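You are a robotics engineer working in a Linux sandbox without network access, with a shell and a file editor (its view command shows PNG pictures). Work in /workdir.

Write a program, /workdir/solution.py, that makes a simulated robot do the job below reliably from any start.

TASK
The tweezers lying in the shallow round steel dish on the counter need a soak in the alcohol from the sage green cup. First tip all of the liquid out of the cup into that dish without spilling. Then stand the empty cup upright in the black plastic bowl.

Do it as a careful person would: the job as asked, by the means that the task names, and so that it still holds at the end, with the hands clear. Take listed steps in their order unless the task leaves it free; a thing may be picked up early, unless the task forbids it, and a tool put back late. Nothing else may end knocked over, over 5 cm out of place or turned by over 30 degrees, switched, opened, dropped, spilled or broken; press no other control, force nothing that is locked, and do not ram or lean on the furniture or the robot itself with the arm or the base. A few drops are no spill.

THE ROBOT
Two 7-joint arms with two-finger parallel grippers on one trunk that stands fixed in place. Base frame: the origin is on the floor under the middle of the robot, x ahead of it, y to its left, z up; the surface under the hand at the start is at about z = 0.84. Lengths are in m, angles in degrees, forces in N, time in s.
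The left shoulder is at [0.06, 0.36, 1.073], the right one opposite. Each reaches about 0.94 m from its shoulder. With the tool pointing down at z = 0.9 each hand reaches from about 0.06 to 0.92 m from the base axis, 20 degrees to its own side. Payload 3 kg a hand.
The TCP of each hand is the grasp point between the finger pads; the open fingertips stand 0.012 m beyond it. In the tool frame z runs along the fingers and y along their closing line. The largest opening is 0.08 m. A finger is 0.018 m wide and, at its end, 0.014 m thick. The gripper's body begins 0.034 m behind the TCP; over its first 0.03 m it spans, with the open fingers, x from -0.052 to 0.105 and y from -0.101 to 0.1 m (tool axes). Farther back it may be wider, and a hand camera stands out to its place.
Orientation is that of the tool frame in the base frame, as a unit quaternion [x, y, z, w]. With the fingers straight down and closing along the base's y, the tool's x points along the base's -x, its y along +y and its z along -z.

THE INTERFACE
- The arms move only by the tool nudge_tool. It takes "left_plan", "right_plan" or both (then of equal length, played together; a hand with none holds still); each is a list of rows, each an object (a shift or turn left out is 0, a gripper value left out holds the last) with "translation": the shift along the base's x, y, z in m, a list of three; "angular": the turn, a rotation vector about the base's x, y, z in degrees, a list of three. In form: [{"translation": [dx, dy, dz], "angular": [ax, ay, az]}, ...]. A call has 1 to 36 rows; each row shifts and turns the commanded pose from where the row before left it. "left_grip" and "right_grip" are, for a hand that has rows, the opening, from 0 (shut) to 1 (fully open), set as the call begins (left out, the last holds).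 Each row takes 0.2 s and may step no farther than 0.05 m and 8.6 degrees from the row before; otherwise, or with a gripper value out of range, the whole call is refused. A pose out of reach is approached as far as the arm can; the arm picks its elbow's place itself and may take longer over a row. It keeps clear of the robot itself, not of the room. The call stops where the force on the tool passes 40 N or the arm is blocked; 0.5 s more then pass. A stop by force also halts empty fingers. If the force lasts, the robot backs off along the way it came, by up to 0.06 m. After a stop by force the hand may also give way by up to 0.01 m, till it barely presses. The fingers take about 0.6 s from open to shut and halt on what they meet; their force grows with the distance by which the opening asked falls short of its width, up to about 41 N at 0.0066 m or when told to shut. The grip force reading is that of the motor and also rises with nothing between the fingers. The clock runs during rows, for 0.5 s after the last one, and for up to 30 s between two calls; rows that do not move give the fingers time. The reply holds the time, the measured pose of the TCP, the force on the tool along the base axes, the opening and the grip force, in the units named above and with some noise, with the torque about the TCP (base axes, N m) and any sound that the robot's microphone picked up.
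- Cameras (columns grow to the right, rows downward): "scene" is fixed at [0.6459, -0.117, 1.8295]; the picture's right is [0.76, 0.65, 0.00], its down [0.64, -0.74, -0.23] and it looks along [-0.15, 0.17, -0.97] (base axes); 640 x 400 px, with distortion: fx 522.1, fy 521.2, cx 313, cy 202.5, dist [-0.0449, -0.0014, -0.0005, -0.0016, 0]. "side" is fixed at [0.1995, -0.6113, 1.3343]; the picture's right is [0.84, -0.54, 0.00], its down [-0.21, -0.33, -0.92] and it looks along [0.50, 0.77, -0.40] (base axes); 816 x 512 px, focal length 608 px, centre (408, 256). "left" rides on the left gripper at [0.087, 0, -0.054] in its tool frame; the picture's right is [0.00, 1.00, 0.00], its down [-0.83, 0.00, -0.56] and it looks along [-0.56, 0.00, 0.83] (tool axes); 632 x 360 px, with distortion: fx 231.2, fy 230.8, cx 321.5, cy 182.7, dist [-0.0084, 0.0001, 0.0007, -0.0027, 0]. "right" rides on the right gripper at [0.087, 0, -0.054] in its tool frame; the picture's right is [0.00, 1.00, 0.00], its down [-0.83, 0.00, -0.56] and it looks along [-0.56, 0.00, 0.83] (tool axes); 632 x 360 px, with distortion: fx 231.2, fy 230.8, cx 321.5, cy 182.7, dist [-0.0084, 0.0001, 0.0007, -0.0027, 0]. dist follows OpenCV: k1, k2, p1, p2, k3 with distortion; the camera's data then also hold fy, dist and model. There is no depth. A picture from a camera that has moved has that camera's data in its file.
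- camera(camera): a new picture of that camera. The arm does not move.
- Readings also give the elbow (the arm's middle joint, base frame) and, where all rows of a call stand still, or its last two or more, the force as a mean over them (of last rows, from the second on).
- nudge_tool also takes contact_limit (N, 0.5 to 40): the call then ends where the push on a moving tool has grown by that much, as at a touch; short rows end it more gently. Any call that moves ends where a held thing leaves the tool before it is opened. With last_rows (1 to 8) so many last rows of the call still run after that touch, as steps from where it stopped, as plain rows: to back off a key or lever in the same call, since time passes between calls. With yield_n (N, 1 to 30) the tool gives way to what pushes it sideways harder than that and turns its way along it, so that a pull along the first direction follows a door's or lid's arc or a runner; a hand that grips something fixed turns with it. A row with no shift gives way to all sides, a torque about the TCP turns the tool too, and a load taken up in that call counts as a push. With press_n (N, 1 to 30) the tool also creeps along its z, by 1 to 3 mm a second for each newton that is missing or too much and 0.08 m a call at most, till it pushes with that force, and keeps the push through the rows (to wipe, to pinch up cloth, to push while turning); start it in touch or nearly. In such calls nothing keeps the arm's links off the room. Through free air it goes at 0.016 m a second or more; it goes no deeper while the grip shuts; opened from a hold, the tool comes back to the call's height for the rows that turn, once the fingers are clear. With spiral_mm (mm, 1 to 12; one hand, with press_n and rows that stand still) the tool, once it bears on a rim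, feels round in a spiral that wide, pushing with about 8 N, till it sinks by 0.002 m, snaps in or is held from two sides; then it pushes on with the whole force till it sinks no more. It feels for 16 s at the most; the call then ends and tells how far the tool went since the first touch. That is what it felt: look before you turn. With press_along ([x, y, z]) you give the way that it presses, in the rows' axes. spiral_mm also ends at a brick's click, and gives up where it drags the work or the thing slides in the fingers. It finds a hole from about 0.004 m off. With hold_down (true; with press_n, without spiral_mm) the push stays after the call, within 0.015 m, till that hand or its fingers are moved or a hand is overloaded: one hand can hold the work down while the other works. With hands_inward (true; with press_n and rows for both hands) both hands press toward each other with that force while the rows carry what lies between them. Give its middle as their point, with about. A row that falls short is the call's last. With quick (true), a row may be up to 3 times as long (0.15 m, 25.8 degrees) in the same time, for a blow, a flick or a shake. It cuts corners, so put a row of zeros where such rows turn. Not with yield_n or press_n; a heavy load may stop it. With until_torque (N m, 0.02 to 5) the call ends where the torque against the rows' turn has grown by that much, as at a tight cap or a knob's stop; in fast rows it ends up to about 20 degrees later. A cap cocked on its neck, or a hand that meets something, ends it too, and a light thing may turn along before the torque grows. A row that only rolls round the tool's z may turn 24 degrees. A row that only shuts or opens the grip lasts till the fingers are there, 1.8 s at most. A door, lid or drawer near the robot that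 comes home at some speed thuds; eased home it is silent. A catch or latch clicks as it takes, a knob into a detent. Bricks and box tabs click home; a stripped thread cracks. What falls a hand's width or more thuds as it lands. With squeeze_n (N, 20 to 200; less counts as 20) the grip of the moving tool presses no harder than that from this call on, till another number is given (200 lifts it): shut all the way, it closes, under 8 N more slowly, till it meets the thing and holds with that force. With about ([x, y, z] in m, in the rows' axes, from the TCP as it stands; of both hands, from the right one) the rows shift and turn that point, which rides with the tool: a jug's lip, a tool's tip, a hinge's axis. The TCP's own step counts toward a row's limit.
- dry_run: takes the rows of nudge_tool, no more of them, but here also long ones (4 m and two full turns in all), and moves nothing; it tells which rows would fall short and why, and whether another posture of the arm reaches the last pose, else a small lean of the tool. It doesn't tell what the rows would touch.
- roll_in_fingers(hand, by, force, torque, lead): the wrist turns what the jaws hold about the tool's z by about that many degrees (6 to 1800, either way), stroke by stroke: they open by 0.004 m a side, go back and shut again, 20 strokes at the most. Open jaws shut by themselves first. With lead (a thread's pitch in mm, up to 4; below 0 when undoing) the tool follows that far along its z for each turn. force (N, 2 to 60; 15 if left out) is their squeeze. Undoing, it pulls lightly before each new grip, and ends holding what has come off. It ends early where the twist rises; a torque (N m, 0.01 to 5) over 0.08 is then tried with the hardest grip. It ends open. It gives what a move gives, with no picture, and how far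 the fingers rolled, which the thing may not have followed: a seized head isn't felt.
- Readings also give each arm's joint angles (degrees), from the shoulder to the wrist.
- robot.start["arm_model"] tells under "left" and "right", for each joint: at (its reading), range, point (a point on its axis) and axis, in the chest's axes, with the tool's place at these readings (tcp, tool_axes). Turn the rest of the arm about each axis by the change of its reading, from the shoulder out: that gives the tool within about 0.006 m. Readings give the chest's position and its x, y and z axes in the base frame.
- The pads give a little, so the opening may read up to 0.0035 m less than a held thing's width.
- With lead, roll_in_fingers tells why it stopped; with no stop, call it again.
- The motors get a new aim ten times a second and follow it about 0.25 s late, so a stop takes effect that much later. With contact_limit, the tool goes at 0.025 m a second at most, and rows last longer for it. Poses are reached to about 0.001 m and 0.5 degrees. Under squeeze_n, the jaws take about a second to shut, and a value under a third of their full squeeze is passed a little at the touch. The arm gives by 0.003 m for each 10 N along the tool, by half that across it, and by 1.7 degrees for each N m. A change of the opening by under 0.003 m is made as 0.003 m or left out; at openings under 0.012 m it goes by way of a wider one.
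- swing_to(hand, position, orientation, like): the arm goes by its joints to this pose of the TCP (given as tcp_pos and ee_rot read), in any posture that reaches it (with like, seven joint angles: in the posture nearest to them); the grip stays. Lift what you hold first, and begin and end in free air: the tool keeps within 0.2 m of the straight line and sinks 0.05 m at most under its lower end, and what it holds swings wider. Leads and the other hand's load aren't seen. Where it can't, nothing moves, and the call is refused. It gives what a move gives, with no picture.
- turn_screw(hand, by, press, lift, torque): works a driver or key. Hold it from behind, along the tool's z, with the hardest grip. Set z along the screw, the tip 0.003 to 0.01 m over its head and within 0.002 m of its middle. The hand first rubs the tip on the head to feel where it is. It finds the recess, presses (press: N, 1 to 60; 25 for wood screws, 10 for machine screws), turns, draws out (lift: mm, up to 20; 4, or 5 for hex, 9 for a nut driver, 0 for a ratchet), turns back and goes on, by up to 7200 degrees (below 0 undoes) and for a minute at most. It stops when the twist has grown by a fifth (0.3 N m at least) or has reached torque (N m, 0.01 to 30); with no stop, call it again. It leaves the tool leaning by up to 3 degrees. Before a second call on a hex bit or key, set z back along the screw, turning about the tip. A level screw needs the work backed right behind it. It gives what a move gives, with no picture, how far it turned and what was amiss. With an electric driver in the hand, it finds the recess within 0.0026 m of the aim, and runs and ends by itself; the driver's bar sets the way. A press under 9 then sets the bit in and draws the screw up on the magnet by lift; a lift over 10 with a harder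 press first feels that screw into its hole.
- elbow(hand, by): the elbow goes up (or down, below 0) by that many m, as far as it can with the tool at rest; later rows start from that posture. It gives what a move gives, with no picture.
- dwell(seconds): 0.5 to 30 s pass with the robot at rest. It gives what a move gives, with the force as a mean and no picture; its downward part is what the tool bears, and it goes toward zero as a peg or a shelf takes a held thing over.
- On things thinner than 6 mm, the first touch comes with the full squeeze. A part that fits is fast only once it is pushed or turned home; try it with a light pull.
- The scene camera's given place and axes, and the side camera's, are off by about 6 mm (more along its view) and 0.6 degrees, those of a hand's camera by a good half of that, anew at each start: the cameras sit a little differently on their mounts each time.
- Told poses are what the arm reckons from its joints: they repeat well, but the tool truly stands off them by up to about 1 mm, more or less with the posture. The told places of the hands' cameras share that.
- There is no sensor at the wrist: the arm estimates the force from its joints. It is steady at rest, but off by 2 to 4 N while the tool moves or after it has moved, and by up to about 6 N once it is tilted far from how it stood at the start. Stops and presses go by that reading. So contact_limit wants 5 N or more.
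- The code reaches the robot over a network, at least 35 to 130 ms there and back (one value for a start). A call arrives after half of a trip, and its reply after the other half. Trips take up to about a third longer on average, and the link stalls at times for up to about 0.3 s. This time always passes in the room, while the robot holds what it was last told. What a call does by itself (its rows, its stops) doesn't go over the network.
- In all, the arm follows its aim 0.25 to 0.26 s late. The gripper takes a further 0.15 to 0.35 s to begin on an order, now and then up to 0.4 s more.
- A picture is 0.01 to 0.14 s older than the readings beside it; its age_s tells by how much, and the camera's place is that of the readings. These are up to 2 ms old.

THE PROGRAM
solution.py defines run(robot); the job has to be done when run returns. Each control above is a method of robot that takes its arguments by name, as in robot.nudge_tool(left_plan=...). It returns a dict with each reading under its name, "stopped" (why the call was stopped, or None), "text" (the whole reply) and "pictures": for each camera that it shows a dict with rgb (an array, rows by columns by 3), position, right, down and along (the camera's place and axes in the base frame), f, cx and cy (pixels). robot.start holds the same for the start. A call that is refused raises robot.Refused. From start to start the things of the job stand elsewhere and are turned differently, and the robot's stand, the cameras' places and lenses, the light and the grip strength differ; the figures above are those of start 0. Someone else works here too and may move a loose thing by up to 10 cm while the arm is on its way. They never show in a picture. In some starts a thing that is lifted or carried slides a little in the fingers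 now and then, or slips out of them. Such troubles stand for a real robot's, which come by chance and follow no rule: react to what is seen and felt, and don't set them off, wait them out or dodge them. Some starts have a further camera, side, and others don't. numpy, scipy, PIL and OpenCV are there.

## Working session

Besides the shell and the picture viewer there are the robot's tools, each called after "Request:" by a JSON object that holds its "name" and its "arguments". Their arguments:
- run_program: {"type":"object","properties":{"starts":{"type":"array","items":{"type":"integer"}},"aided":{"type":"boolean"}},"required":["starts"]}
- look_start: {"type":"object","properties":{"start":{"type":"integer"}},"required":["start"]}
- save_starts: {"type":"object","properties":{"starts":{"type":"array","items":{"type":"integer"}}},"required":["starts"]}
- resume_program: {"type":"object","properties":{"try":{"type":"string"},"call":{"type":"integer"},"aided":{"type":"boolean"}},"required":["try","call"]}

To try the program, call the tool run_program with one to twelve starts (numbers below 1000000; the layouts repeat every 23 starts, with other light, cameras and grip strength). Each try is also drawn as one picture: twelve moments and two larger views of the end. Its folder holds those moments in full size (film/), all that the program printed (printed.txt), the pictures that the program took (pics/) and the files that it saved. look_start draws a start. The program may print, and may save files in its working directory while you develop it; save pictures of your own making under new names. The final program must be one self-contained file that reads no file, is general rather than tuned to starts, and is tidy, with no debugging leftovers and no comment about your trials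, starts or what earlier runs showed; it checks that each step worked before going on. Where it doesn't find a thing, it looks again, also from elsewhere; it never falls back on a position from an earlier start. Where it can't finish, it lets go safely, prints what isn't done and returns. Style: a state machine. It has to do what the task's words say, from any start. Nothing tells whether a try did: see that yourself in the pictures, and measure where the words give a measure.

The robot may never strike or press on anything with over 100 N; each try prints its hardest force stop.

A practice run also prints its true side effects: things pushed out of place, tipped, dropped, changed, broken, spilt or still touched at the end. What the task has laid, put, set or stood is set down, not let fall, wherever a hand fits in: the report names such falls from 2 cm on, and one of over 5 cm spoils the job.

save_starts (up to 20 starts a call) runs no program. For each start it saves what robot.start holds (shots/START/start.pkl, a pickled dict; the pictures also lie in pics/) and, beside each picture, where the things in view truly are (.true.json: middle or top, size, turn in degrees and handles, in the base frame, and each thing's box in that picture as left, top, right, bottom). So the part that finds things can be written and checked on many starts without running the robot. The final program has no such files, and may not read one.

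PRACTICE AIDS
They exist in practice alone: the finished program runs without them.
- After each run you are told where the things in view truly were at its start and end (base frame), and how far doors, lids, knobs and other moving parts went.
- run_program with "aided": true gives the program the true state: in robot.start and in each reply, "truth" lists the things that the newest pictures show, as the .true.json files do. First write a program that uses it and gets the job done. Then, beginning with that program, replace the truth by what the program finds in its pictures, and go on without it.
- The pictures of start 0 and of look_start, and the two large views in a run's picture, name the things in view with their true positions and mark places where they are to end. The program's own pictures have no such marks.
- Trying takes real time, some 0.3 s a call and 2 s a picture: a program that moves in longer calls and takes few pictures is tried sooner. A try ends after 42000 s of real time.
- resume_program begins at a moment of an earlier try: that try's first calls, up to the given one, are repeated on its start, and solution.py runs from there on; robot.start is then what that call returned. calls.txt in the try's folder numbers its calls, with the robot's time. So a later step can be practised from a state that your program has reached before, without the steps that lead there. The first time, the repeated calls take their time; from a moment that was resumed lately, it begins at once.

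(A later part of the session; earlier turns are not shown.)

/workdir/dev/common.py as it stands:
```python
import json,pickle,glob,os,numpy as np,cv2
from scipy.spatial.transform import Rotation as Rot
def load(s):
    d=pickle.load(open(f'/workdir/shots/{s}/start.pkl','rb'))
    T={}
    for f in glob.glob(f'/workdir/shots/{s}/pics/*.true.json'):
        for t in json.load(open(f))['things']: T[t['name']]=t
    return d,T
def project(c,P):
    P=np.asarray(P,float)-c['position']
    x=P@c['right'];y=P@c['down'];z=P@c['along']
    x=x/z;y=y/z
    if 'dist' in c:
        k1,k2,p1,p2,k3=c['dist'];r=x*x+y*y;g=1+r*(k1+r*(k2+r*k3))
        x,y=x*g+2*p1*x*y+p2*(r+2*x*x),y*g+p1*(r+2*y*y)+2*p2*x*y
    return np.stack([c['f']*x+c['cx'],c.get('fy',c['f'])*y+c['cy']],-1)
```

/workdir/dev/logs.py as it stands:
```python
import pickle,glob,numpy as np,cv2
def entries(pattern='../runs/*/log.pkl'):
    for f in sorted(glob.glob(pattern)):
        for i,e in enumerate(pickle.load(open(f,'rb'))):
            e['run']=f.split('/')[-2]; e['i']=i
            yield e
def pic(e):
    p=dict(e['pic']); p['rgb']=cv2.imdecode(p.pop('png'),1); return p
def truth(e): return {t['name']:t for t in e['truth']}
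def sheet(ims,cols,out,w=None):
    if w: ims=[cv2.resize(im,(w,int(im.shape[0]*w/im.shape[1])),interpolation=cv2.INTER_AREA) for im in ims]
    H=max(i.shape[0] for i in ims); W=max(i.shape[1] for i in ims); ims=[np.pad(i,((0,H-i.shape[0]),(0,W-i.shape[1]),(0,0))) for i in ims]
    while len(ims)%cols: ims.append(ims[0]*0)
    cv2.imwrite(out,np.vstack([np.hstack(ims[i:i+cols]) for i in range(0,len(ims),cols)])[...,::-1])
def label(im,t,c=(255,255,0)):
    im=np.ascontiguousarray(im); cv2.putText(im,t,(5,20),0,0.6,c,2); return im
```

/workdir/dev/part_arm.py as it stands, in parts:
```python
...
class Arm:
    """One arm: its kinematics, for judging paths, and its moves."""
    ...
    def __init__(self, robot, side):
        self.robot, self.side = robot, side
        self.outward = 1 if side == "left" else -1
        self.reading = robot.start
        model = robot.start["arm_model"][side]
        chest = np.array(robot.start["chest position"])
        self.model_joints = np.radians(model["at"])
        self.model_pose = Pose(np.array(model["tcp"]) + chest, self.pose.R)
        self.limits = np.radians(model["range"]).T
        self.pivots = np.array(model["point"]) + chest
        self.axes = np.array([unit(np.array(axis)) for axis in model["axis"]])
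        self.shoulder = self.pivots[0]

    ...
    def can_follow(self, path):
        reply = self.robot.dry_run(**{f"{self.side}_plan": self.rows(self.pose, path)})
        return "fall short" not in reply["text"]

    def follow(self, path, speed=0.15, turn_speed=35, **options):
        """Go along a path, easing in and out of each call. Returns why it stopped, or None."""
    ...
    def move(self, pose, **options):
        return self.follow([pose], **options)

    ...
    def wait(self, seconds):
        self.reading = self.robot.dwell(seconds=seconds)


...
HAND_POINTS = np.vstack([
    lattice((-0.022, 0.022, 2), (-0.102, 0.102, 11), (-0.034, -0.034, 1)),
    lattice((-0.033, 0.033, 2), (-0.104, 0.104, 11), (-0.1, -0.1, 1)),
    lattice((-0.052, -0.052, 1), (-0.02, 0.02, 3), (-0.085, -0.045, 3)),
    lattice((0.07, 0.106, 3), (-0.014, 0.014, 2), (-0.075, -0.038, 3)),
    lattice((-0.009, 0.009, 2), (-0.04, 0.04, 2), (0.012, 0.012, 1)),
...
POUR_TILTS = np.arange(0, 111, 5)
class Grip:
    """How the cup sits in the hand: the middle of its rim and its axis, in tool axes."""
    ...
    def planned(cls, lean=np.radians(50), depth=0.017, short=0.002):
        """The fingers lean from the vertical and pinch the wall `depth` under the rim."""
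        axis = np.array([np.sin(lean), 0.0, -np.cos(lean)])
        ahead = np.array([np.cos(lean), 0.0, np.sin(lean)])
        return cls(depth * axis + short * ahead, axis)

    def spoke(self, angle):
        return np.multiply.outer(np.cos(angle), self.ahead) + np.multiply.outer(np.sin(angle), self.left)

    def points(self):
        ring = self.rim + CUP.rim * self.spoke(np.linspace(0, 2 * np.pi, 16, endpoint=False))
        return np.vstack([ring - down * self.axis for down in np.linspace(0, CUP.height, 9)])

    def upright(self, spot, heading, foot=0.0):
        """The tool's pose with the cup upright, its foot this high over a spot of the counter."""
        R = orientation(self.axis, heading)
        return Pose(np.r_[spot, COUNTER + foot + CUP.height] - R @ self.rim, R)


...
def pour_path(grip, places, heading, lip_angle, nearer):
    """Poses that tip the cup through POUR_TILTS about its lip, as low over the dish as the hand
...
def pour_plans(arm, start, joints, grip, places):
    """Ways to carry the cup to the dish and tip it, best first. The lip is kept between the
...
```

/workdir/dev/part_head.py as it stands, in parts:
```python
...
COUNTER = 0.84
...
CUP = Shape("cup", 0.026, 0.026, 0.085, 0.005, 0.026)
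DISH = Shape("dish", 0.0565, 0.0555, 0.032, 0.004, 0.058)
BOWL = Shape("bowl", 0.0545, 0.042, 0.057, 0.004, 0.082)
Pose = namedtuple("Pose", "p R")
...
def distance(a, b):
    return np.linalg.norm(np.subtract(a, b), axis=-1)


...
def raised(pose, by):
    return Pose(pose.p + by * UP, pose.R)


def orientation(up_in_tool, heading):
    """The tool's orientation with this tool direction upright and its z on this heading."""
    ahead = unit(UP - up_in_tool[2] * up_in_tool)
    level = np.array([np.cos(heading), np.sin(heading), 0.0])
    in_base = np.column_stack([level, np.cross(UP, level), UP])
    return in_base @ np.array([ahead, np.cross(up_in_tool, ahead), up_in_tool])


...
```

View /workdir/dev/a.png

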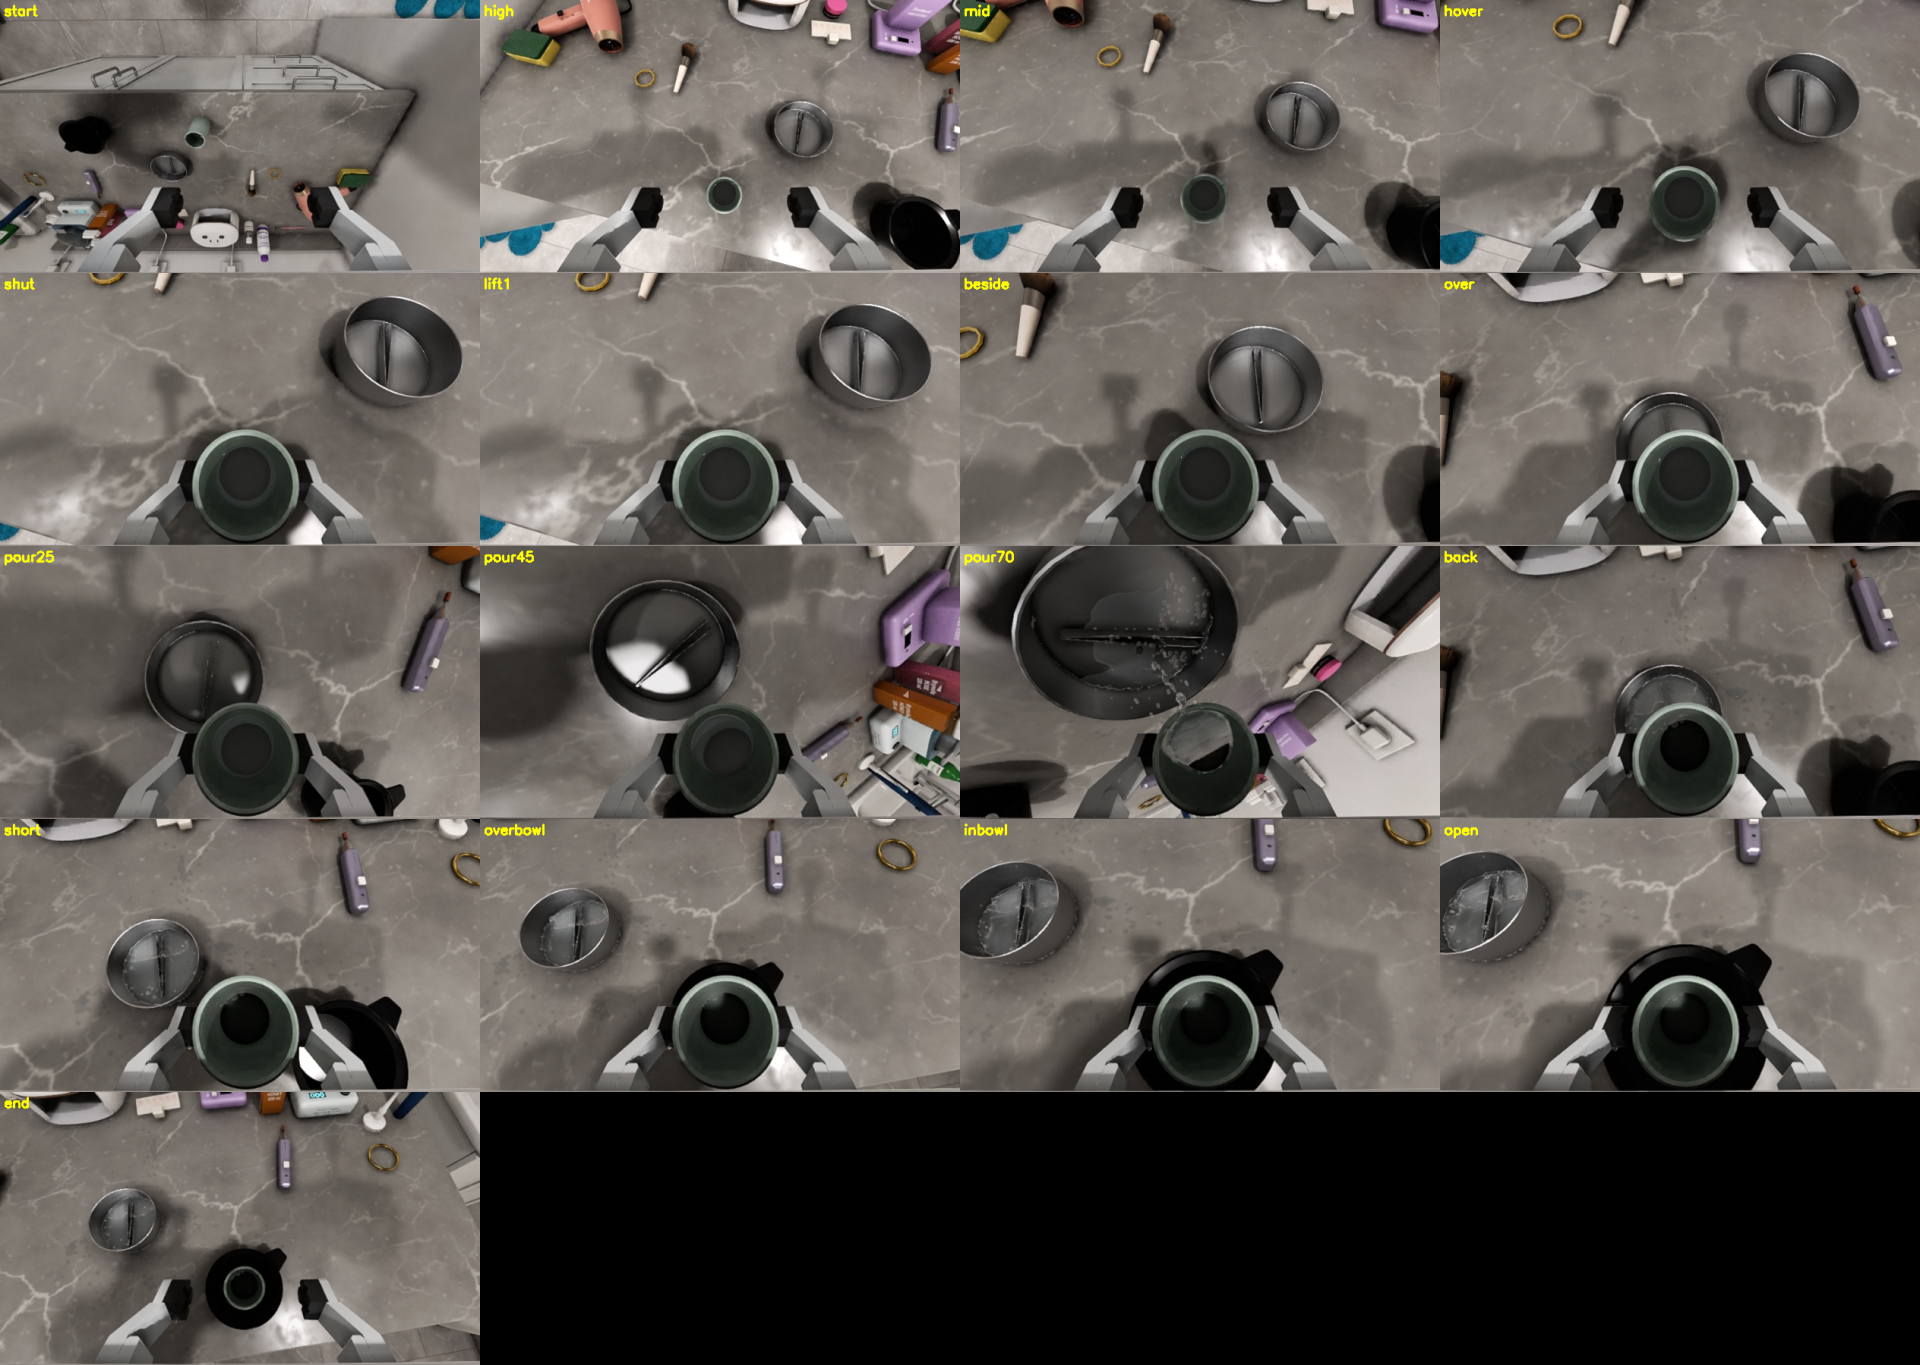

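```bash
cd /workdir/dev; python - <<'EOF'
from logs import *
ims=[label(cv2.resize(pic(e)['rgb'],None,fx=1.5,fy=1.5,interpolation=cv2.INTER_CUBIC),e['tag']) for e in entries('../runs/008_start3/log.pkl') if e['cam']=='left' and e['tag'] in('pour70','pour110','back','inbowl')]
sheet(ims,2,'a.png')
for e in entries('../runs/008_start3/log.pkl'):
    if e['tag'] in('start','pour70','pour110','end') and e['cam']=='left': print(e['tag'],[t for t in e['truth'] if 'cup' in t['name'] or 'dish' in t['name']])
EOF
```

```text
start [{'name': 'sage tool cup', 'centre': [0.695, 0.173, 0.882], 'size': [0.052, 0.052, 0.085], 'yaw': -76.0, 'tilt': 0, 'foot_top_z': [0.84, 0.925]}, {'name': 'steel instrument dish', 'centre': [0.85, 0.05, 0.856], 'size': [0.116, 0.113, 0.032], 'yaw': 0.0, 'tilt': 0, 'foot_top_z': [0.84, 0.872]}]
pour70 [{'name': 'sage tool cup', 'centre': [0.88, 0.002, 0.916], 'size': [0.052, 0.052, 0.085], 'yaw': 22.0, 'tilt': 70, 'foot_top_z': [0.868, 0.963]}, {'name': 'steel instrument dish', 'centre': [0.85, 0.05, 0.856], 'size': [0.116, 0.113, 0.032], 'yaw': 0.0, 'tilt': 0, 'foot_top_z': [0.84, 0.872]}]
pour110 [{'name': 'sage tool cup', 'centre': [0.882, 0.026, 0.957], 'size': [0.052, 0.052, 0.085], 'yaw': 64.0, 'tilt': 110, 'foot_top_z': [0.909, 1.005]}, {'name': 'steel instrument dish', 'centre': [0.85, 0.05, 0.856], 'size': [0.116, 0.113, 0.032], 'yaw': 0.0, 'tilt': 0, 'foot_top_z': [0.84, 0.872]}]
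end [{'name': 'sage tool cup', 'centre': [0.71, -0.145, 0.886], 'size': [0.052, 0.052, 0.085], 'yaw': -97.0, 'tilt': 0, 'foot_top_z': [0.844, 0.929]}, {'name': 'steel instrument dish', 'centre': [0.85, 0.05, 0.856], 'size': [0.116, 0.113, 0.032], 'yaw': 0.0, 'tilt': 0, 'foot_top_z': [0.84, 0.872]}]
```

View /workdir/dev/a.png

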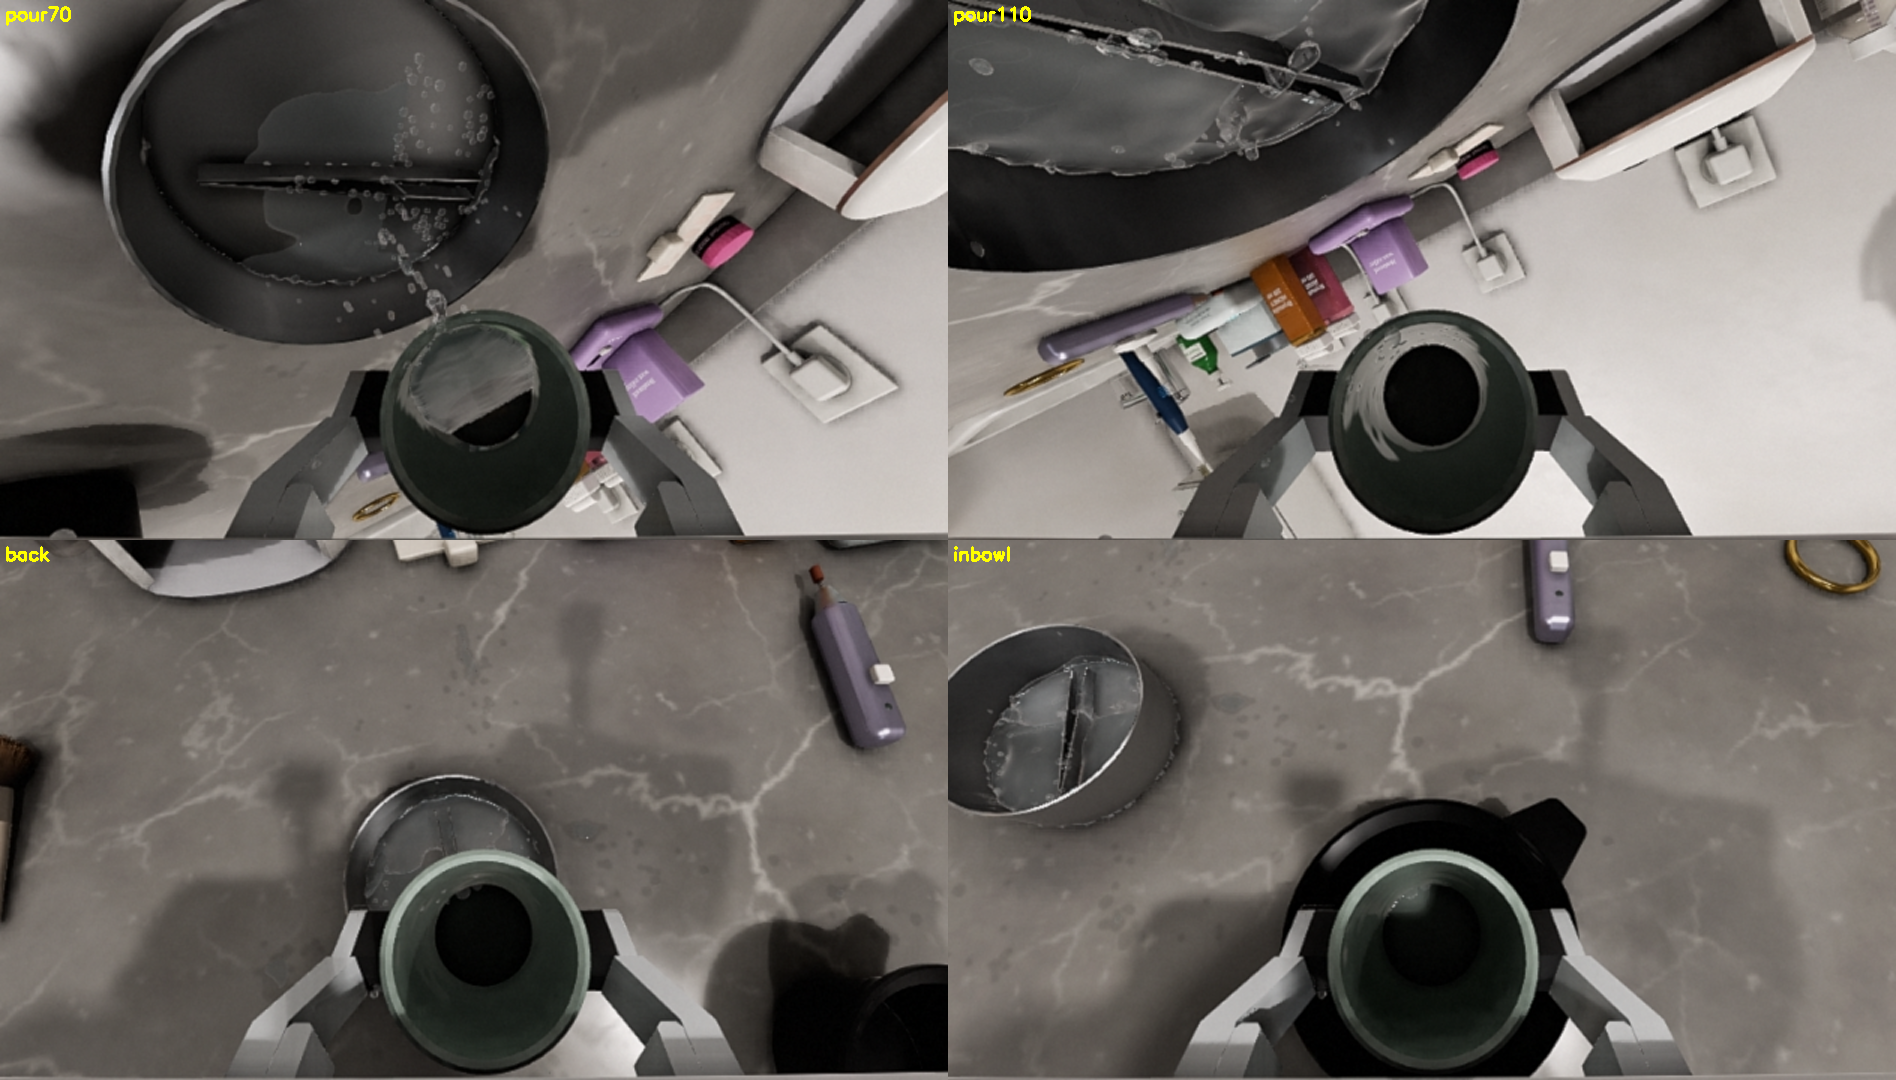

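```bash
cd /workdir/dev; cat part_head.py part_arm.py > lib.py; python - <<'EOF'
from lib import *
np.set_printoptions(linewidth=200,suppress=True,precision=0)
P={DISH:np.array([0.8,0.05])}
print(POUR_TILTS[8:])
for lean,depth,short in((50,.017,.002),(60,.02,.003),(70,.024,.004),(80,.024,.002),(40,.02,.002)):
  G=Grip.planned(np.radians(lean),depth,short)
  for la in(0,15,30,45,60,75,90):
    path,h=pour_path(G,P,0.3,np.radians(la),0)
    lip=G.rim+CUP.rim*G.spoke(np.radians(la))
    z=np.array([(p.p+p.R@lip)[2] for p in path])-COUNTER-DISH.height
    print(lean,la,z[8:]*1000)
EOF
```

```text
[ 40  45  50  55  60  65  70  75  80  85  90  95 100 105 110]
50 0 [77. 68. nan 54. 48. 41. 34. 27. 21. 17. 16. 24. 31. 39. 46.]
50 15 [77. 67. 59. 54. 47. 41. 34. 27. 21. 16. 18. 26. 34. 41. 48.]
50 30 [77. 67. 59. 54. 47. 41. 34. 27. 21. 19. 18. 26. 33. 41. 48.]
50 45 [77. 68. 60. 54. 48. 41. 34. 34. 37. 39. 41. 43. 45. 46. 47.]
50 60 [77. 67. 59. 54. 47. 47. 50. 53. 58. 63. 66. 69. 70. 71. 71.]
50 75 [77. 67. 60. 62. 65. 68. 70. 73. 76. 79. 81. 83. 84. 84. 86.]
50 90 [ 77.  74.  78.  81.  84.  86.  88.  89.  89.  89.  88.  90.  94.  99. 106.]
60 0 [77. 68. 60. 54. nan 41. 34. 27. 21. 17. 12. 12. 12. 20. 28.]
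60 15 [77. 67. 59. 54. 47. 41. 34. 27. 21. 16. 12. 12. 15. 23. 31.]
60 30 [77. 67. 59. 54. 47. 41. 34. 27. 21. 18. 16. 15. 17. 24. 32.]
60 45 [77. 68. 60. 54. 48. 41. 34. 31. 33. 34. 36. 37. 38. 39. 40.]
60 60 [77. 67. 59. 54. 51. 51. 51. 51. 53. 55. 57. 58. 59. 59. 59.]
60 75 [77. 67. 66. 68. 70. 71. 71. 73. 75. 77. 79. 80. 81. 81. 80.]
60 90 [78. 81. 84. 87. 89. 90. 91. 91. 91. 90. 88. 89. 92. 96. 98.]
70 0 [77. 68. 60. 54. 48. 41. nan 27. 21. 17. 12. 12. 12. 12. 12.]
70 15 [77. 67. 59. 54. 47. 41. 34. 27. 21. 16. 12. 12. 12. 12. 12.]
70 30 [77. 67. 59. 54. 47. 41. 34. 27. 21. 17. 15. 13. 12. 12. 15.]
70 45 [77. 68. 60. 54. 48. 41. 34. 28. 29. 30. 31. 32. 32. 32. 32.]
70 60 [77. 67. 59. 57. 57. 56. 54. 53. 51. 52. 53. 54. 54. 54. 53.]
70 75 [77. 72. 74. 75. 75. 74. 74. 73. 75. 76. 77. 78. 78. 77. 76.]
70 90 [86. 89. 91. 93. 94. 95. 95. 94. 93. 91. 88. 88. 89. 91. 92.]
80 0 [77. 68. 60. 54. 48. 41. 34. 27. nan 17. 12. 12. 12. 12. 12.]
80 15 [77. 67. 59. 54. 47. 41. 34. 27. 21. 16. 12. 12. 12. 12. 12.]
80 30 [77. 67. 59. 54. 47. 41. 34. 27. 21. 17. 16. 14. 13. 12. 12.]
80 45 [77. 68. 60. 54. 48. 41. 36. 33. 30. 28. 29. 29. 29. 29. 29.]
80 60 [77. 67. 63. 63. 62. 60. 59. 57. 54. 51. 52. 52. 51. 51. 50.]
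80 75 [80. 83. 85. 85. 84. 82. 78. 76. 75. 76. 76. 76. 76. 75. 74.]
80 90 [91. 94. 96. 97. 98. 98. 97. 96. 94. 91. 88. 88. 87. 87. 87.]
40 0 [nan 68. 60. 54. 48. 41. 34. 27. 21. 27. 34. 41. 52. 60. 65.]
40 15 [77. 67. 59. 54. 47. 41. 34. 27. 22. 29. 36. 45. 55. 61. 67.]
40 30 [77. 67. 59. 54. 47. 41. 34. 27. 21. 27. 33. 40. 51. 59. 65.]
40 45 [77. 68. 60. 54. 48. 41. 37. 40. 42. 44. 46. 48. 49. 50. 59.]
40 60 [77. 67. 59. 54. 47. 52. 58. 64. 66. 69. 71. 72. 73. 74. 74.]
40 75 [77. 67. 59. 60. 65. 68. 72. 75. 78. 81. 83. 84. 85. 87. 92.]
40 90 [ 77.  71.  75.  79.  82.  84.  86.  88.  88.  88.  88.  89.  95. 107. 112.]/workdir/dev/lib.py:30: RuntimeWarning: invalid value encountered in divide
  return v / np.linalg.norm(v)
```

```bash
cd /workdir/dev; cat ../runs/008_start3/calls.txt | sed -n 12,24p; cat > tail_splash.py <<'EOF'
def clearance2(points,places,low):
    ground=np.full(len(points),low)
    for shape,spot in places.items():
        away=distance(points[:,:2],spot)
        ground=np.maximum(ground,np.interp(away,[shape.extent+0.004,shape.extent+0.012],[shape.height,0]))
    return (points[:,2]-COUNTER-ground).min()
def pour_path2(grip,places,heading,lip_angle,back,margin):
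    spoke=grip.spoke(lip_angle); lip=grip.rim+CUP.rim*spoke
    ring=grip.rim+CUP.rim*grip.spoke(np.linspace(0,2*np.pi,24,endpoint=False))
    cup=np.vstack([ring-down*grip.axis for down in np.linspace(0,CUP.height,35)])
    path=[];hs=[]
    for tilt in np.radians(POUR_TILTS):
        R=orientation(np.cos(tilt)*grip.axis-np.sin(tilt)*spoke,heading)
        flow=R@(np.sin(tilt)*grip.axis+np.cos(tilt)*spoke)
        place=np.r_[places[DISH]-back*flow[:2],0.0]
        place[2]=max(0.01-clearance2((HAND_POINTS-lip)@R.T+place,places,0.025),margin-clearance2((cup-lip)@R.T+place,places,0.006))
        path.append(Pose(place-R@lip,R)); hs.append(place[2]-COUNTER-DISH.height)
    return path,np.array(hs)
def run(robot):
    robot.start=dict(robot.start); robot.start.setdefault('arm_model',MODEL)
    arm=Arm(robot,'left'); arm.model_pose=Pose(arm.model_pose.p,np.diag([-1.,1,-1])); G=Grip.planned()
    P={DISH:np.array([0.85,0.05]),BOWL:np.array([0.709,-0.144])}
    pp=next(pour_plans(arm,arm.pose,arm.joints,G,P))
    view=G.upright(P[DISH]-[0.09,0],pp.heading[0],0.11)
    arm.move(raised(arm.pose,0.08)); arm.move(view); arm.wait(1)
    a=robot.camera(camera='left')['pictures']['left']['rgb']
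    path,hs=pour_path2(G,P,pp.heading[0],pp.heading[1],BACK,MARGIN) if BACK else (pp.path,np.zeros(23))
    print((hs*1000).round()[8:],arm.can_follow(path))
    arm.move(path[0],speed=0.08)
    print(arm.follow(path[:10],speed=0.04,turn_speed=16),arm.follow(path[10:],speed=0.04,turn_speed=TS)); arm.wait(1.5)
    arm.follow(path[::-1],speed=0.1); arm.move(view); arm.wait(1)
    b=robot.camera(camera='left')['pictures']['left']['rgb']
    cv2.imwrite('before.png',a[...,::-1]); cv2.imwrite('after.png',b[...,::-1])
EOF
python - <<'EOF'
from common import *
d,T=load(3); open('model3.py','w').write('MODEL='+repr(d['arm_model'])+'\n')
EOF
cat > mk.sh <<'EOF'
(cat part_head.py part_arm.py model3.py; echo "$1"; cat tail_splash.py) > ../solution.py
EOF
sh mk.sh "BACK=0;MARGIN=0.006;TS=16"
```

```text
12 15.8 s camera
13 17.1 s nudge_tool
14 17.2 s camera
15 17.4 s dry_run
16 20.3 s nudge_tool
17 20.4 s camera
18 23.9 s nudge_tool
19 24.0 s camera
20 24.1 s camera
21 28.0 s nudge_tool
22 28.1 s camera
23 33.1 s nudge_tool
24 33.1 s camera
```

Request:
{"name": "resume_program", "arguments": {"try": "008_start3", "call": 16, "aided": true}}

```text
start 3: the program ran to its end; ended at 62 s after 16 calls; force stops 0; side effects: tool cup is still touched; picture: runs/009_start3/film.png
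truly, at the start (base frame, m): sage tool cup middle [0.695, 0.173, 0.882], turned -76.0 degrees; steel instrument dish middle [0.85, 0.05, 0.856], turned 0.0 degrees; black tint bowl middle [0.715, -0.154, 0.868], turned -57.0 degrees
truly, at the end (base frame, m): sage tool cup middle [0.76, 0.049, 0.992], turned -101.0 degrees; steel instrument dish middle [0.85, 0.05, 0.856], turned 0.0 degrees; black tint bowl middle [0.715, -0.154, 0.868], turned -57.0 degrees; steel tweezers middle [0.85, 0.048, 0.848], turned 0.0 degrees; sprung leg of the tweezers middle [0.848, 0.053, 0.848], turned to 0.0 degrees (shut 0.0, open 5.0); nail drill switch middle [0.923, -0.258, 0.865], slid to 0.0 (shut 0.0, open 0.012); big kabuki brush middle [0.942, 0.328, 0.853], turned -90.0 degrees; cordless nail drill middle [0.955, -0.264, 0.851], turned -100.0 degrees; nail swatch plate middle [1.135, -0.001, 0.848], turned -84.0 degrees; yellow hair tie middle [0.9, 0.41, 0.842], turned 0.0 degrees; one-minute key middle [1.167, 0.141, 0.936], slid to -0.0 (shut 0.0, open 0.002); wax heater switch middle [1.125, -0.135, 0.867], slid to 0.0 (shut 0.0, open 0.012); half-minute key middle [1.167, 0.209, 0.936], slid to -0.0 (shut 0.0, open 0.002)
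truly, parts that move: sprung leg of the tweezers turns from 0 (shut) to 5 (open) degrees: 0 at the start, 0 to 0 on the way, 0 at the end; top counter drawer slides from 0 (shut) to 380 (open) mm: 0 at the start, 0 to 0 on the way, 0 at the end; nail drill switch slides from 0 (shut) to 12 (open) mm: 0 at the start, 0 to 0 on the way, 0 at the end; one-minute key slides from 0 (shut) to 2 (open) mm: -0 at the start, -0 to -0 on the way, -0 at the end; half-minute key slides from 0 (shut) to 2 (open) mm: -0 at the start, -0 to -0 on the way, -0 at the end; wax heater switch slides from 0 (shut) to 12 (open) mm: 0 at the start, 0 to 0 on the way, 0 at the end
[0. 0. 0. 0. 0. 0. 0. 0. 0. 0. 0. 0. 0. 0. 0.] True
None None
```

```bash
cd /workdir/dev; sh mk.sh "BACK=0.028;MARGIN=0.006;TS=16"; cat > wet.py <<'EOF'
import sys,cv2,numpy as np
from logs import sheet,label
ims=[]
for r in sys.argv[1:]:
    a=cv2.imread(f'../runs/{r}/before.png').astype(np.float32).mean(2); b=cv2.imread(f'../runs/{r}/after.png').astype(np.float32).mean(2)
    W=np.eye(3,dtype=np.float32); m=np.full(a.shape,255,np.uint8); m[200:]=0
    _,W=cv2.findTransformECC(a,b,W,cv2.MOTION_HOMOGRAPHY,(3,60,1e-6),m,5)
    b=cv2.warpPerspective(b,W,a.shape[::-1],flags=cv2.INTER_LINEAR|cv2.WARP_INVERSE_MAP)
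    d=np.log(cv2.GaussianBlur(b,(0,0),0.8)+5)-np.log(cv2.GaussianBlur(a,(0,0),0.8)+5); d-=np.median(d)
    ims.append(label(np.dstack([np.clip(128+d*900,0,255).astype(np.uint8)]*3),r))
sheet(ims,3 if len(ims)>2 else 2,'a.png')
EOF
```

```text
(no output)
```

Request:
{"name": "resume_program", "arguments": {"try": "008_start3", "call": 16, "aided": true}}

```text
start 3: the program ran to its end; ended at 62 s after 16 calls; force stops 0; side effects: tool cup is still touched; picture: runs/010_start3/film.png
truly, at the start (base frame, m): sage tool cup middle [0.695, 0.173, 0.882], turned -76.0 degrees; steel instrument dish middle [0.85, 0.05, 0.856], turned 0.0 degrees; black tint bowl middle [0.715, -0.154, 0.868], turned -57.0 degrees
truly, at the end (base frame, m): sage tool cup middle [0.76, 0.049, 0.991], turned -101.0 degrees; steel instrument dish middle [0.85, 0.05, 0.856], turned 0.0 degrees; black tint bowl middle [0.715, -0.154, 0.868], turned -57.0 degrees; steel tweezers middle [0.85, 0.048, 0.848], turned 0.0 degrees; sprung leg of the tweezers middle [0.848, 0.053, 0.848], turned to 0.0 degrees (shut 0.0, open 5.0); nail drill switch middle [0.923, -0.258, 0.865], slid to 0.0 (shut 0.0, open 0.012); big kabuki brush middle [0.942, 0.328, 0.853], turned -90.0 degrees; cordless nail drill middle [0.955, -0.264, 0.851], turned -100.0 degrees; nail swatch plate middle [1.135, -0.001, 0.848], turned -84.0 degrees; yellow hair tie middle [0.9, 0.41, 0.842], turned 0.0 degrees; one-minute key middle [1.167, 0.141, 0.936], slid to -0.0 (shut 0.0, open 0.002); wax heater switch middle [1.125, -0.135, 0.867], slid to 0.0 (shut 0.0, open 0.012); half-minute key middle [1.167, 0.209, 0.936], slid to -0.0 (shut 0.0, open 0.002)
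truly, parts that move: sprung leg of the tweezers turns from 0 (shut) to 5 (open) degrees: 0 at the start, 0 to 0 on the way, 0 at the end; nail drill switch slides from 0 (shut) to 12 (open) mm: 0 at the start, 0 to 0 on the way, 0 at the end; one-minute key slides from 0 (shut) to 2 (open) mm: -0 at the start, -0 to -0 on the way, -0 at the end; half-minute key slides from 0 (shut) to 2 (open) mm: -0 at the start, -0 to -0 on the way, -0 at the end; wax heater switch slides from 0 (shut) to 12 (open) mm: 0 at the start, 0 to 0 on the way, 0 at the end
[46. 40. 35. 29. 25. 22. 21. 20. 18. 17. 23. 31. 38. 46. 53.] True
None None
```

```bash
cd /workdir/dev; python wet.py 009_start3 010_start3;  sh mk.sh "BACK=0.028;MARGIN=0.006;TS=7"
```

```text
(no output)
```

View /workdir/dev/a.png

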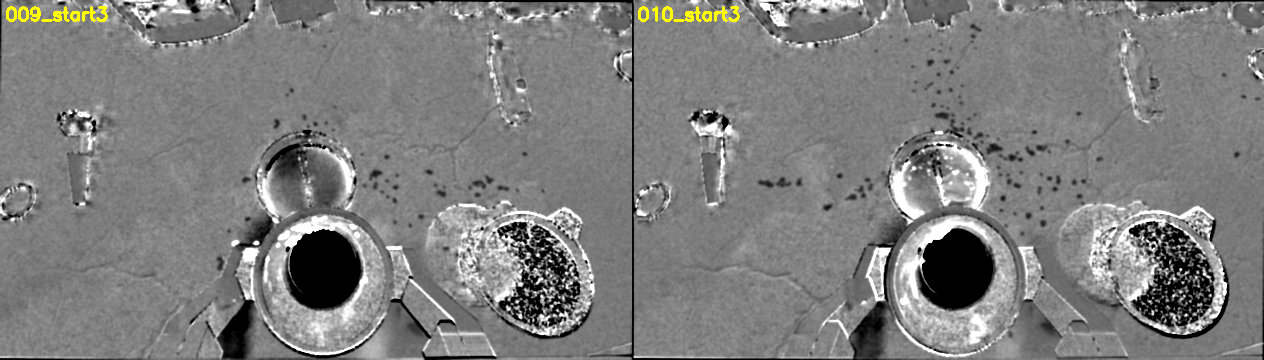

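Request:
{"name": "resume_program", "arguments": {"try": "008_start3", "call": 16}}

```text
start 3: the program ran to its end; ended at 74 s after 17 calls; force stops 0; side effects: tool cup is still touched; picture: runs/011_start3/film.png
truly, at the start (base frame, m): sage tool cup middle [0.695, 0.173, 0.882], turned -76.0 degrees; steel instrument dish middle [0.85, 0.05, 0.856], turned 0.0 degrees; black tint bowl middle [0.715, -0.154, 0.868], turned -57.0 degrees
truly, at the end (base frame, m): sage tool cup middle [0.76, 0.05, 0.992], turned -101.0 degrees; steel instrument dish middle [0.85, 0.05, 0.856], turned 0.0 degrees; black tint bowl middle [0.715, -0.154, 0.868], turned -57.0 degrees; sprung leg of the tweezers middle [0.848, 0.053, 0.848], turned to 0.0 degrees (shut 0.0, open 5.0); steel tweezers middle [0.85, 0.048, 0.848], turned 0.0 degrees; nail drill switch middle [0.923, -0.258, 0.865], slid to 0.0 (shut 0.0, open 0.012); big kabuki brush middle [0.942, 0.328, 0.853], turned -90.0 degrees; cordless nail drill middle [0.955, -0.264, 0.851], turned -100.0 degrees; nail swatch plate middle [1.135, -0.001, 0.848], turned -84.0 degrees; yellow hair tie middle [0.9, 0.41, 0.842], turned 0.0 degrees; one-minute key middle [1.167, 0.141, 0.936], slid to -0.0 (shut 0.0, open 0.002); wax heater switch middle [1.125, -0.135, 0.867], slid to 0.0 (shut 0.0, open 0.012); half-minute key middle [1.167, 0.209, 0.936], slid to -0.0 (shut 0.0, open 0.002)
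truly, parts that move: sprung leg of the tweezers turns from 0 (shut) to 5 (open) degrees: 0 at the start, 0 to 0 on the way, 0 at the end; nail drill switch slides from 0 (shut) to 12 (open) mm: 0 at the start, 0 to 0 on the way, 0 at the end; one-minute key slides from 0 (shut) to 2 (open) mm: -0 at the start, -0 to -0 on the way, -0 at the end; half-minute key slides from 0 (shut) to 2 (open) mm: -0 at the start, -0 to -0 on the way, -0 at the end; wax heater switch slides from 0 (shut) to 12 (open) mm: 0 at the start, 0 to 0 on the way, 0 at the end
[46. 40. 35. 29. 25. 22. 21. 20. 18. 17. 23. 31. 38. 46. 53.] True
None None
```

```bash
cd /workdir/dev; ls ../runs | tail -4; sh mk.sh "BACK=0.028;MARGIN=0.006;TS=35"
```

```text
008_start8
009_start3
010_start3
011_start3
```

Request:
{"name": "resume_program", "arguments": {"try": "008_start3", "call": 16}}

```text
start 3: the program ran to its end; ended at 57 s after 15 calls; force stops 0; side effects: tool cup is still touched; picture: runs/012_start3/film.png
truly, at the start (base frame, m): sage tool cup middle [0.695, 0.173, 0.882], turned -76.0 degrees; steel instrument dish middle [0.85, 0.05, 0.856], turned 0.0 degrees; black tint bowl middle [0.715, -0.154, 0.868], turned -57.0 degrees
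truly, at the end (base frame, m): sage tool cup middle [0.761, 0.05, 0.991], turned -101.0 degrees; steel instrument dish middle [0.85, 0.05, 0.856], turned 0.0 degrees; black tint bowl middle [0.715, -0.154, 0.868], turned -57.0 degrees; sprung leg of the tweezers middle [0.848, 0.053, 0.848], turned to 0.0 degrees (shut 0.0, open 5.0); steel tweezers middle [0.85, 0.048, 0.848], turned 0.0 degrees; big kabuki brush middle [0.942, 0.328, 0.853], turned -90.0 degrees; nail drill switch middle [0.923, -0.258, 0.865], slid to 0.0 (shut 0.0, open 0.012); cordless nail drill middle [0.955, -0.264, 0.851], turned -100.0 degrees; nail swatch plate middle [1.135, -0.001, 0.848], turned -84.0 degrees; yellow hair tie middle [0.9, 0.41, 0.842], turned 0.0 degrees; one-minute key middle [1.167, 0.141, 0.936], slid to -0.0 (shut 0.0, open 0.002); wax heater switch middle [1.125, -0.135, 0.867], slid to 0.0 (shut 0.0, open 0.012); half-minute key middle [1.167, 0.209, 0.936], slid to -0.0 (shut 0.0, open 0.002)
truly, parts that move: sprung leg of the tweezers turns from 0 (shut) to 5 (open) degrees: 0 at the start, 0 to 0 on the way, 0 at the end; nail drill switch slides from 0 (shut) to 12 (open) mm: 0 at the start, 0 to 0 on the way, 0 at the end; one-minute key slides from 0 (shut) to 2 (open) mm: -0 at the start, -0 to -0 on the way, -0 at the end; half-minute key slides from 0 (shut) to 2 (open) mm: -0 at the start, -0 to -0 on the way, -0 at the end; wax heater switch slides from 0 (shut) to 12 (open) mm: 0 at the start, 0 to 0 on the way, 0 at the end
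[46. 40. 35. 29. 25. 22. 21. 20. 18. 17. 23. 31. 38. 46. 53.] True
None None
```

```bash
cd /workdir/dev; python wet.py 009_start3 010_start3 011_start3 012_start3; python - <<'EOF'
import cv2; im=cv2.imread('a.png'); print(im.shape)
EOF
sh mk.sh "BACK=0.008;MARGIN=0.004;TS=16"
```

```text
(720, 1896, 3)
```

View /workdir/dev/a.png

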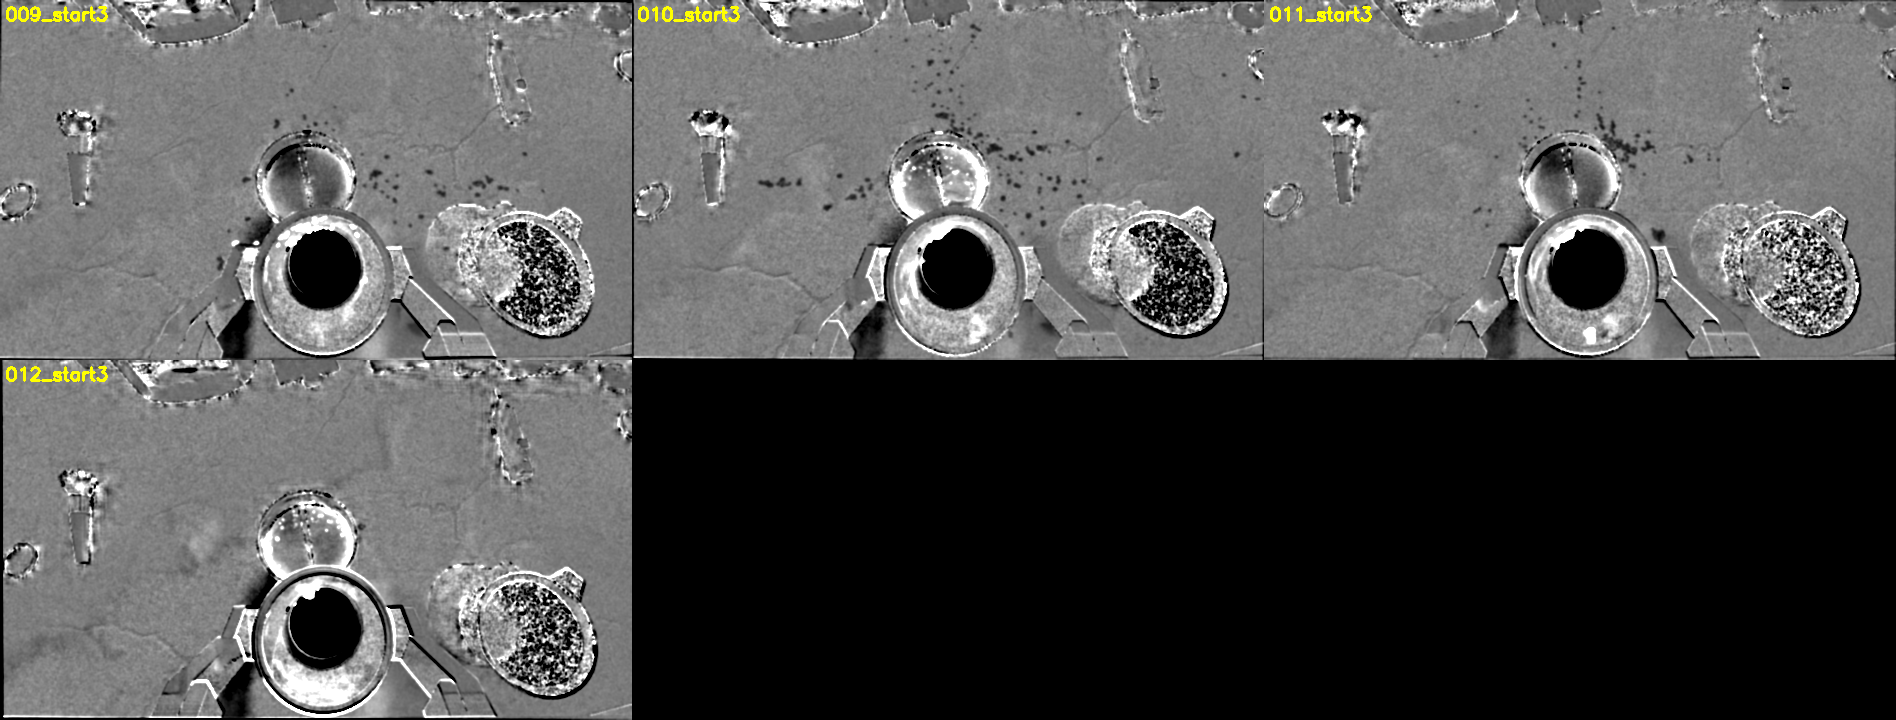

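```bash
cd /workdir/dev; sh mk.sh "BACK=0.015;MARGIN=0.006;TS=35"
```

```text
(no output)
```

Request:
{"name": "resume_program", "arguments": {"try": "008_start3", "call": 16}}

```text
start 3: the program ran to its end; ended at 57 s after 15 calls; force stops 0; side effects: tool cup is still touched; picture: runs/013_start3/film.png
truly, at the start (base frame, m): sage tool cup middle [0.695, 0.173, 0.882], turned -76.0 degrees; steel instrument dish middle [0.85, 0.05, 0.856], turned 0.0 degrees; black tint bowl middle [0.715, -0.154, 0.868], turned -57.0 degrees
truly, at the end (base frame, m): sage tool cup middle [0.76, 0.049, 0.991], turned -101.0 degrees; steel instrument dish middle [0.85, 0.05, 0.856], turned 0.0 degrees; black tint bowl middle [0.715, -0.154, 0.868], turned -57.0 degrees; steel tweezers middle [0.85, 0.048, 0.848], turned 0.0 degrees; sprung leg of the tweezers middle [0.848, 0.053, 0.848], turned to 0.0 degrees (shut 0.0, open 5.0); nail drill switch middle [0.923, -0.258, 0.865], slid to 0.0 (shut 0.0, open 0.012); big kabuki brush middle [0.942, 0.328, 0.853], turned -90.0 degrees; cordless nail drill middle [0.955, -0.264, 0.851], turned -100.0 degrees; nail swatch plate middle [1.135, -0.001, 0.848], turned -84.0 degrees; yellow hair tie middle [0.9, 0.41, 0.842], turned 0.0 degrees; one-minute key middle [1.167, 0.141, 0.936], slid to -0.0 (shut 0.0, open 0.002); wax heater switch middle [1.125, -0.135, 0.867], slid to 0.0 (shut 0.0, open 0.012); half-minute key middle [1.167, 0.209, 0.936], slid to -0.0 (shut 0.0, open 0.002)
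truly, parts that move: sprung leg of the tweezers turns from 0 (shut) to 5 (open) degrees: 0 at the start, 0 to 0 on the way, 0 at the end; nail drill switch slides from 0 (shut) to 12 (open) mm: 0 at the start, 0 to 0 on the way, 0 at the end; one-minute key slides from 0 (shut) to 2 (open) mm: -0 at the start, -0 to -0 on the way, -0 at the end; half-minute key slides from 0 (shut) to 2 (open) mm: -0 at the start, -0 to -0 on the way, -0 at the end; wax heater switch slides from 0 (shut) to 12 (open) mm: 0 at the start, 0 to 0 on the way, 0 at the end
[62. 52. 45. 39. 32. 27. 23. 20. 18. 17. 16. 24. 31. 39. 46.] True
None None
```

```bash
cd /workdir/dev; python wet.py 012_start3 013_start3; sed -n 1,40p ../runs/013_start3/calls.txt | tail -12
```

```text
20 25.3 s camera
21 25.4 s dry_run
22 27.9 s nudge_tool
23 32.3 s nudge_tool
24 36.8 s nudge_tool
25 42.3 s nudge_tool
26 44.4 s dwell
27 48.9 s nudge_tool
28 53.5 s nudge_tool
29 55.2 s nudge_tool
30 56.8 s dwell
31 56.8 s camera
```

View /workdir/dev/a.png

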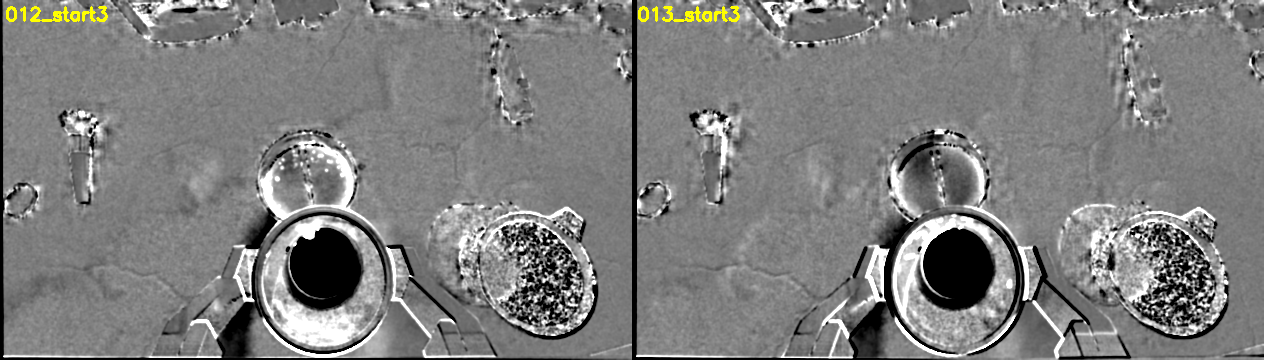

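```bash
cd /workdir/dev; python - <<'EOF'
from logs import *
ims=[]
for r in('010','012','013'):
    im=cv2.imread(f'../runs/{r}_start3/after.png')[40:260,160:480,::-1].astype(float)
    ims.append(label(cv2.resize(np.clip((im-50)*2.2,0,255).astype(np.uint8),None,fx=2,fy=2,interpolation=cv2.INTER_CUBIC),r))
sheet(ims,3,'a.png')
EOF
tail -9 ../runs/010_start3/calls.txt
```

```text
24 36.7 s nudge_tool
25 42.0 s nudge_tool
26 47.4 s nudge_tool
27 49.5 s dwell
28 54.0 s nudge_tool
29 58.6 s nudge_tool
30 60.3 s nudge_tool
31 61.9 s dwell
32 61.9 s camera
```

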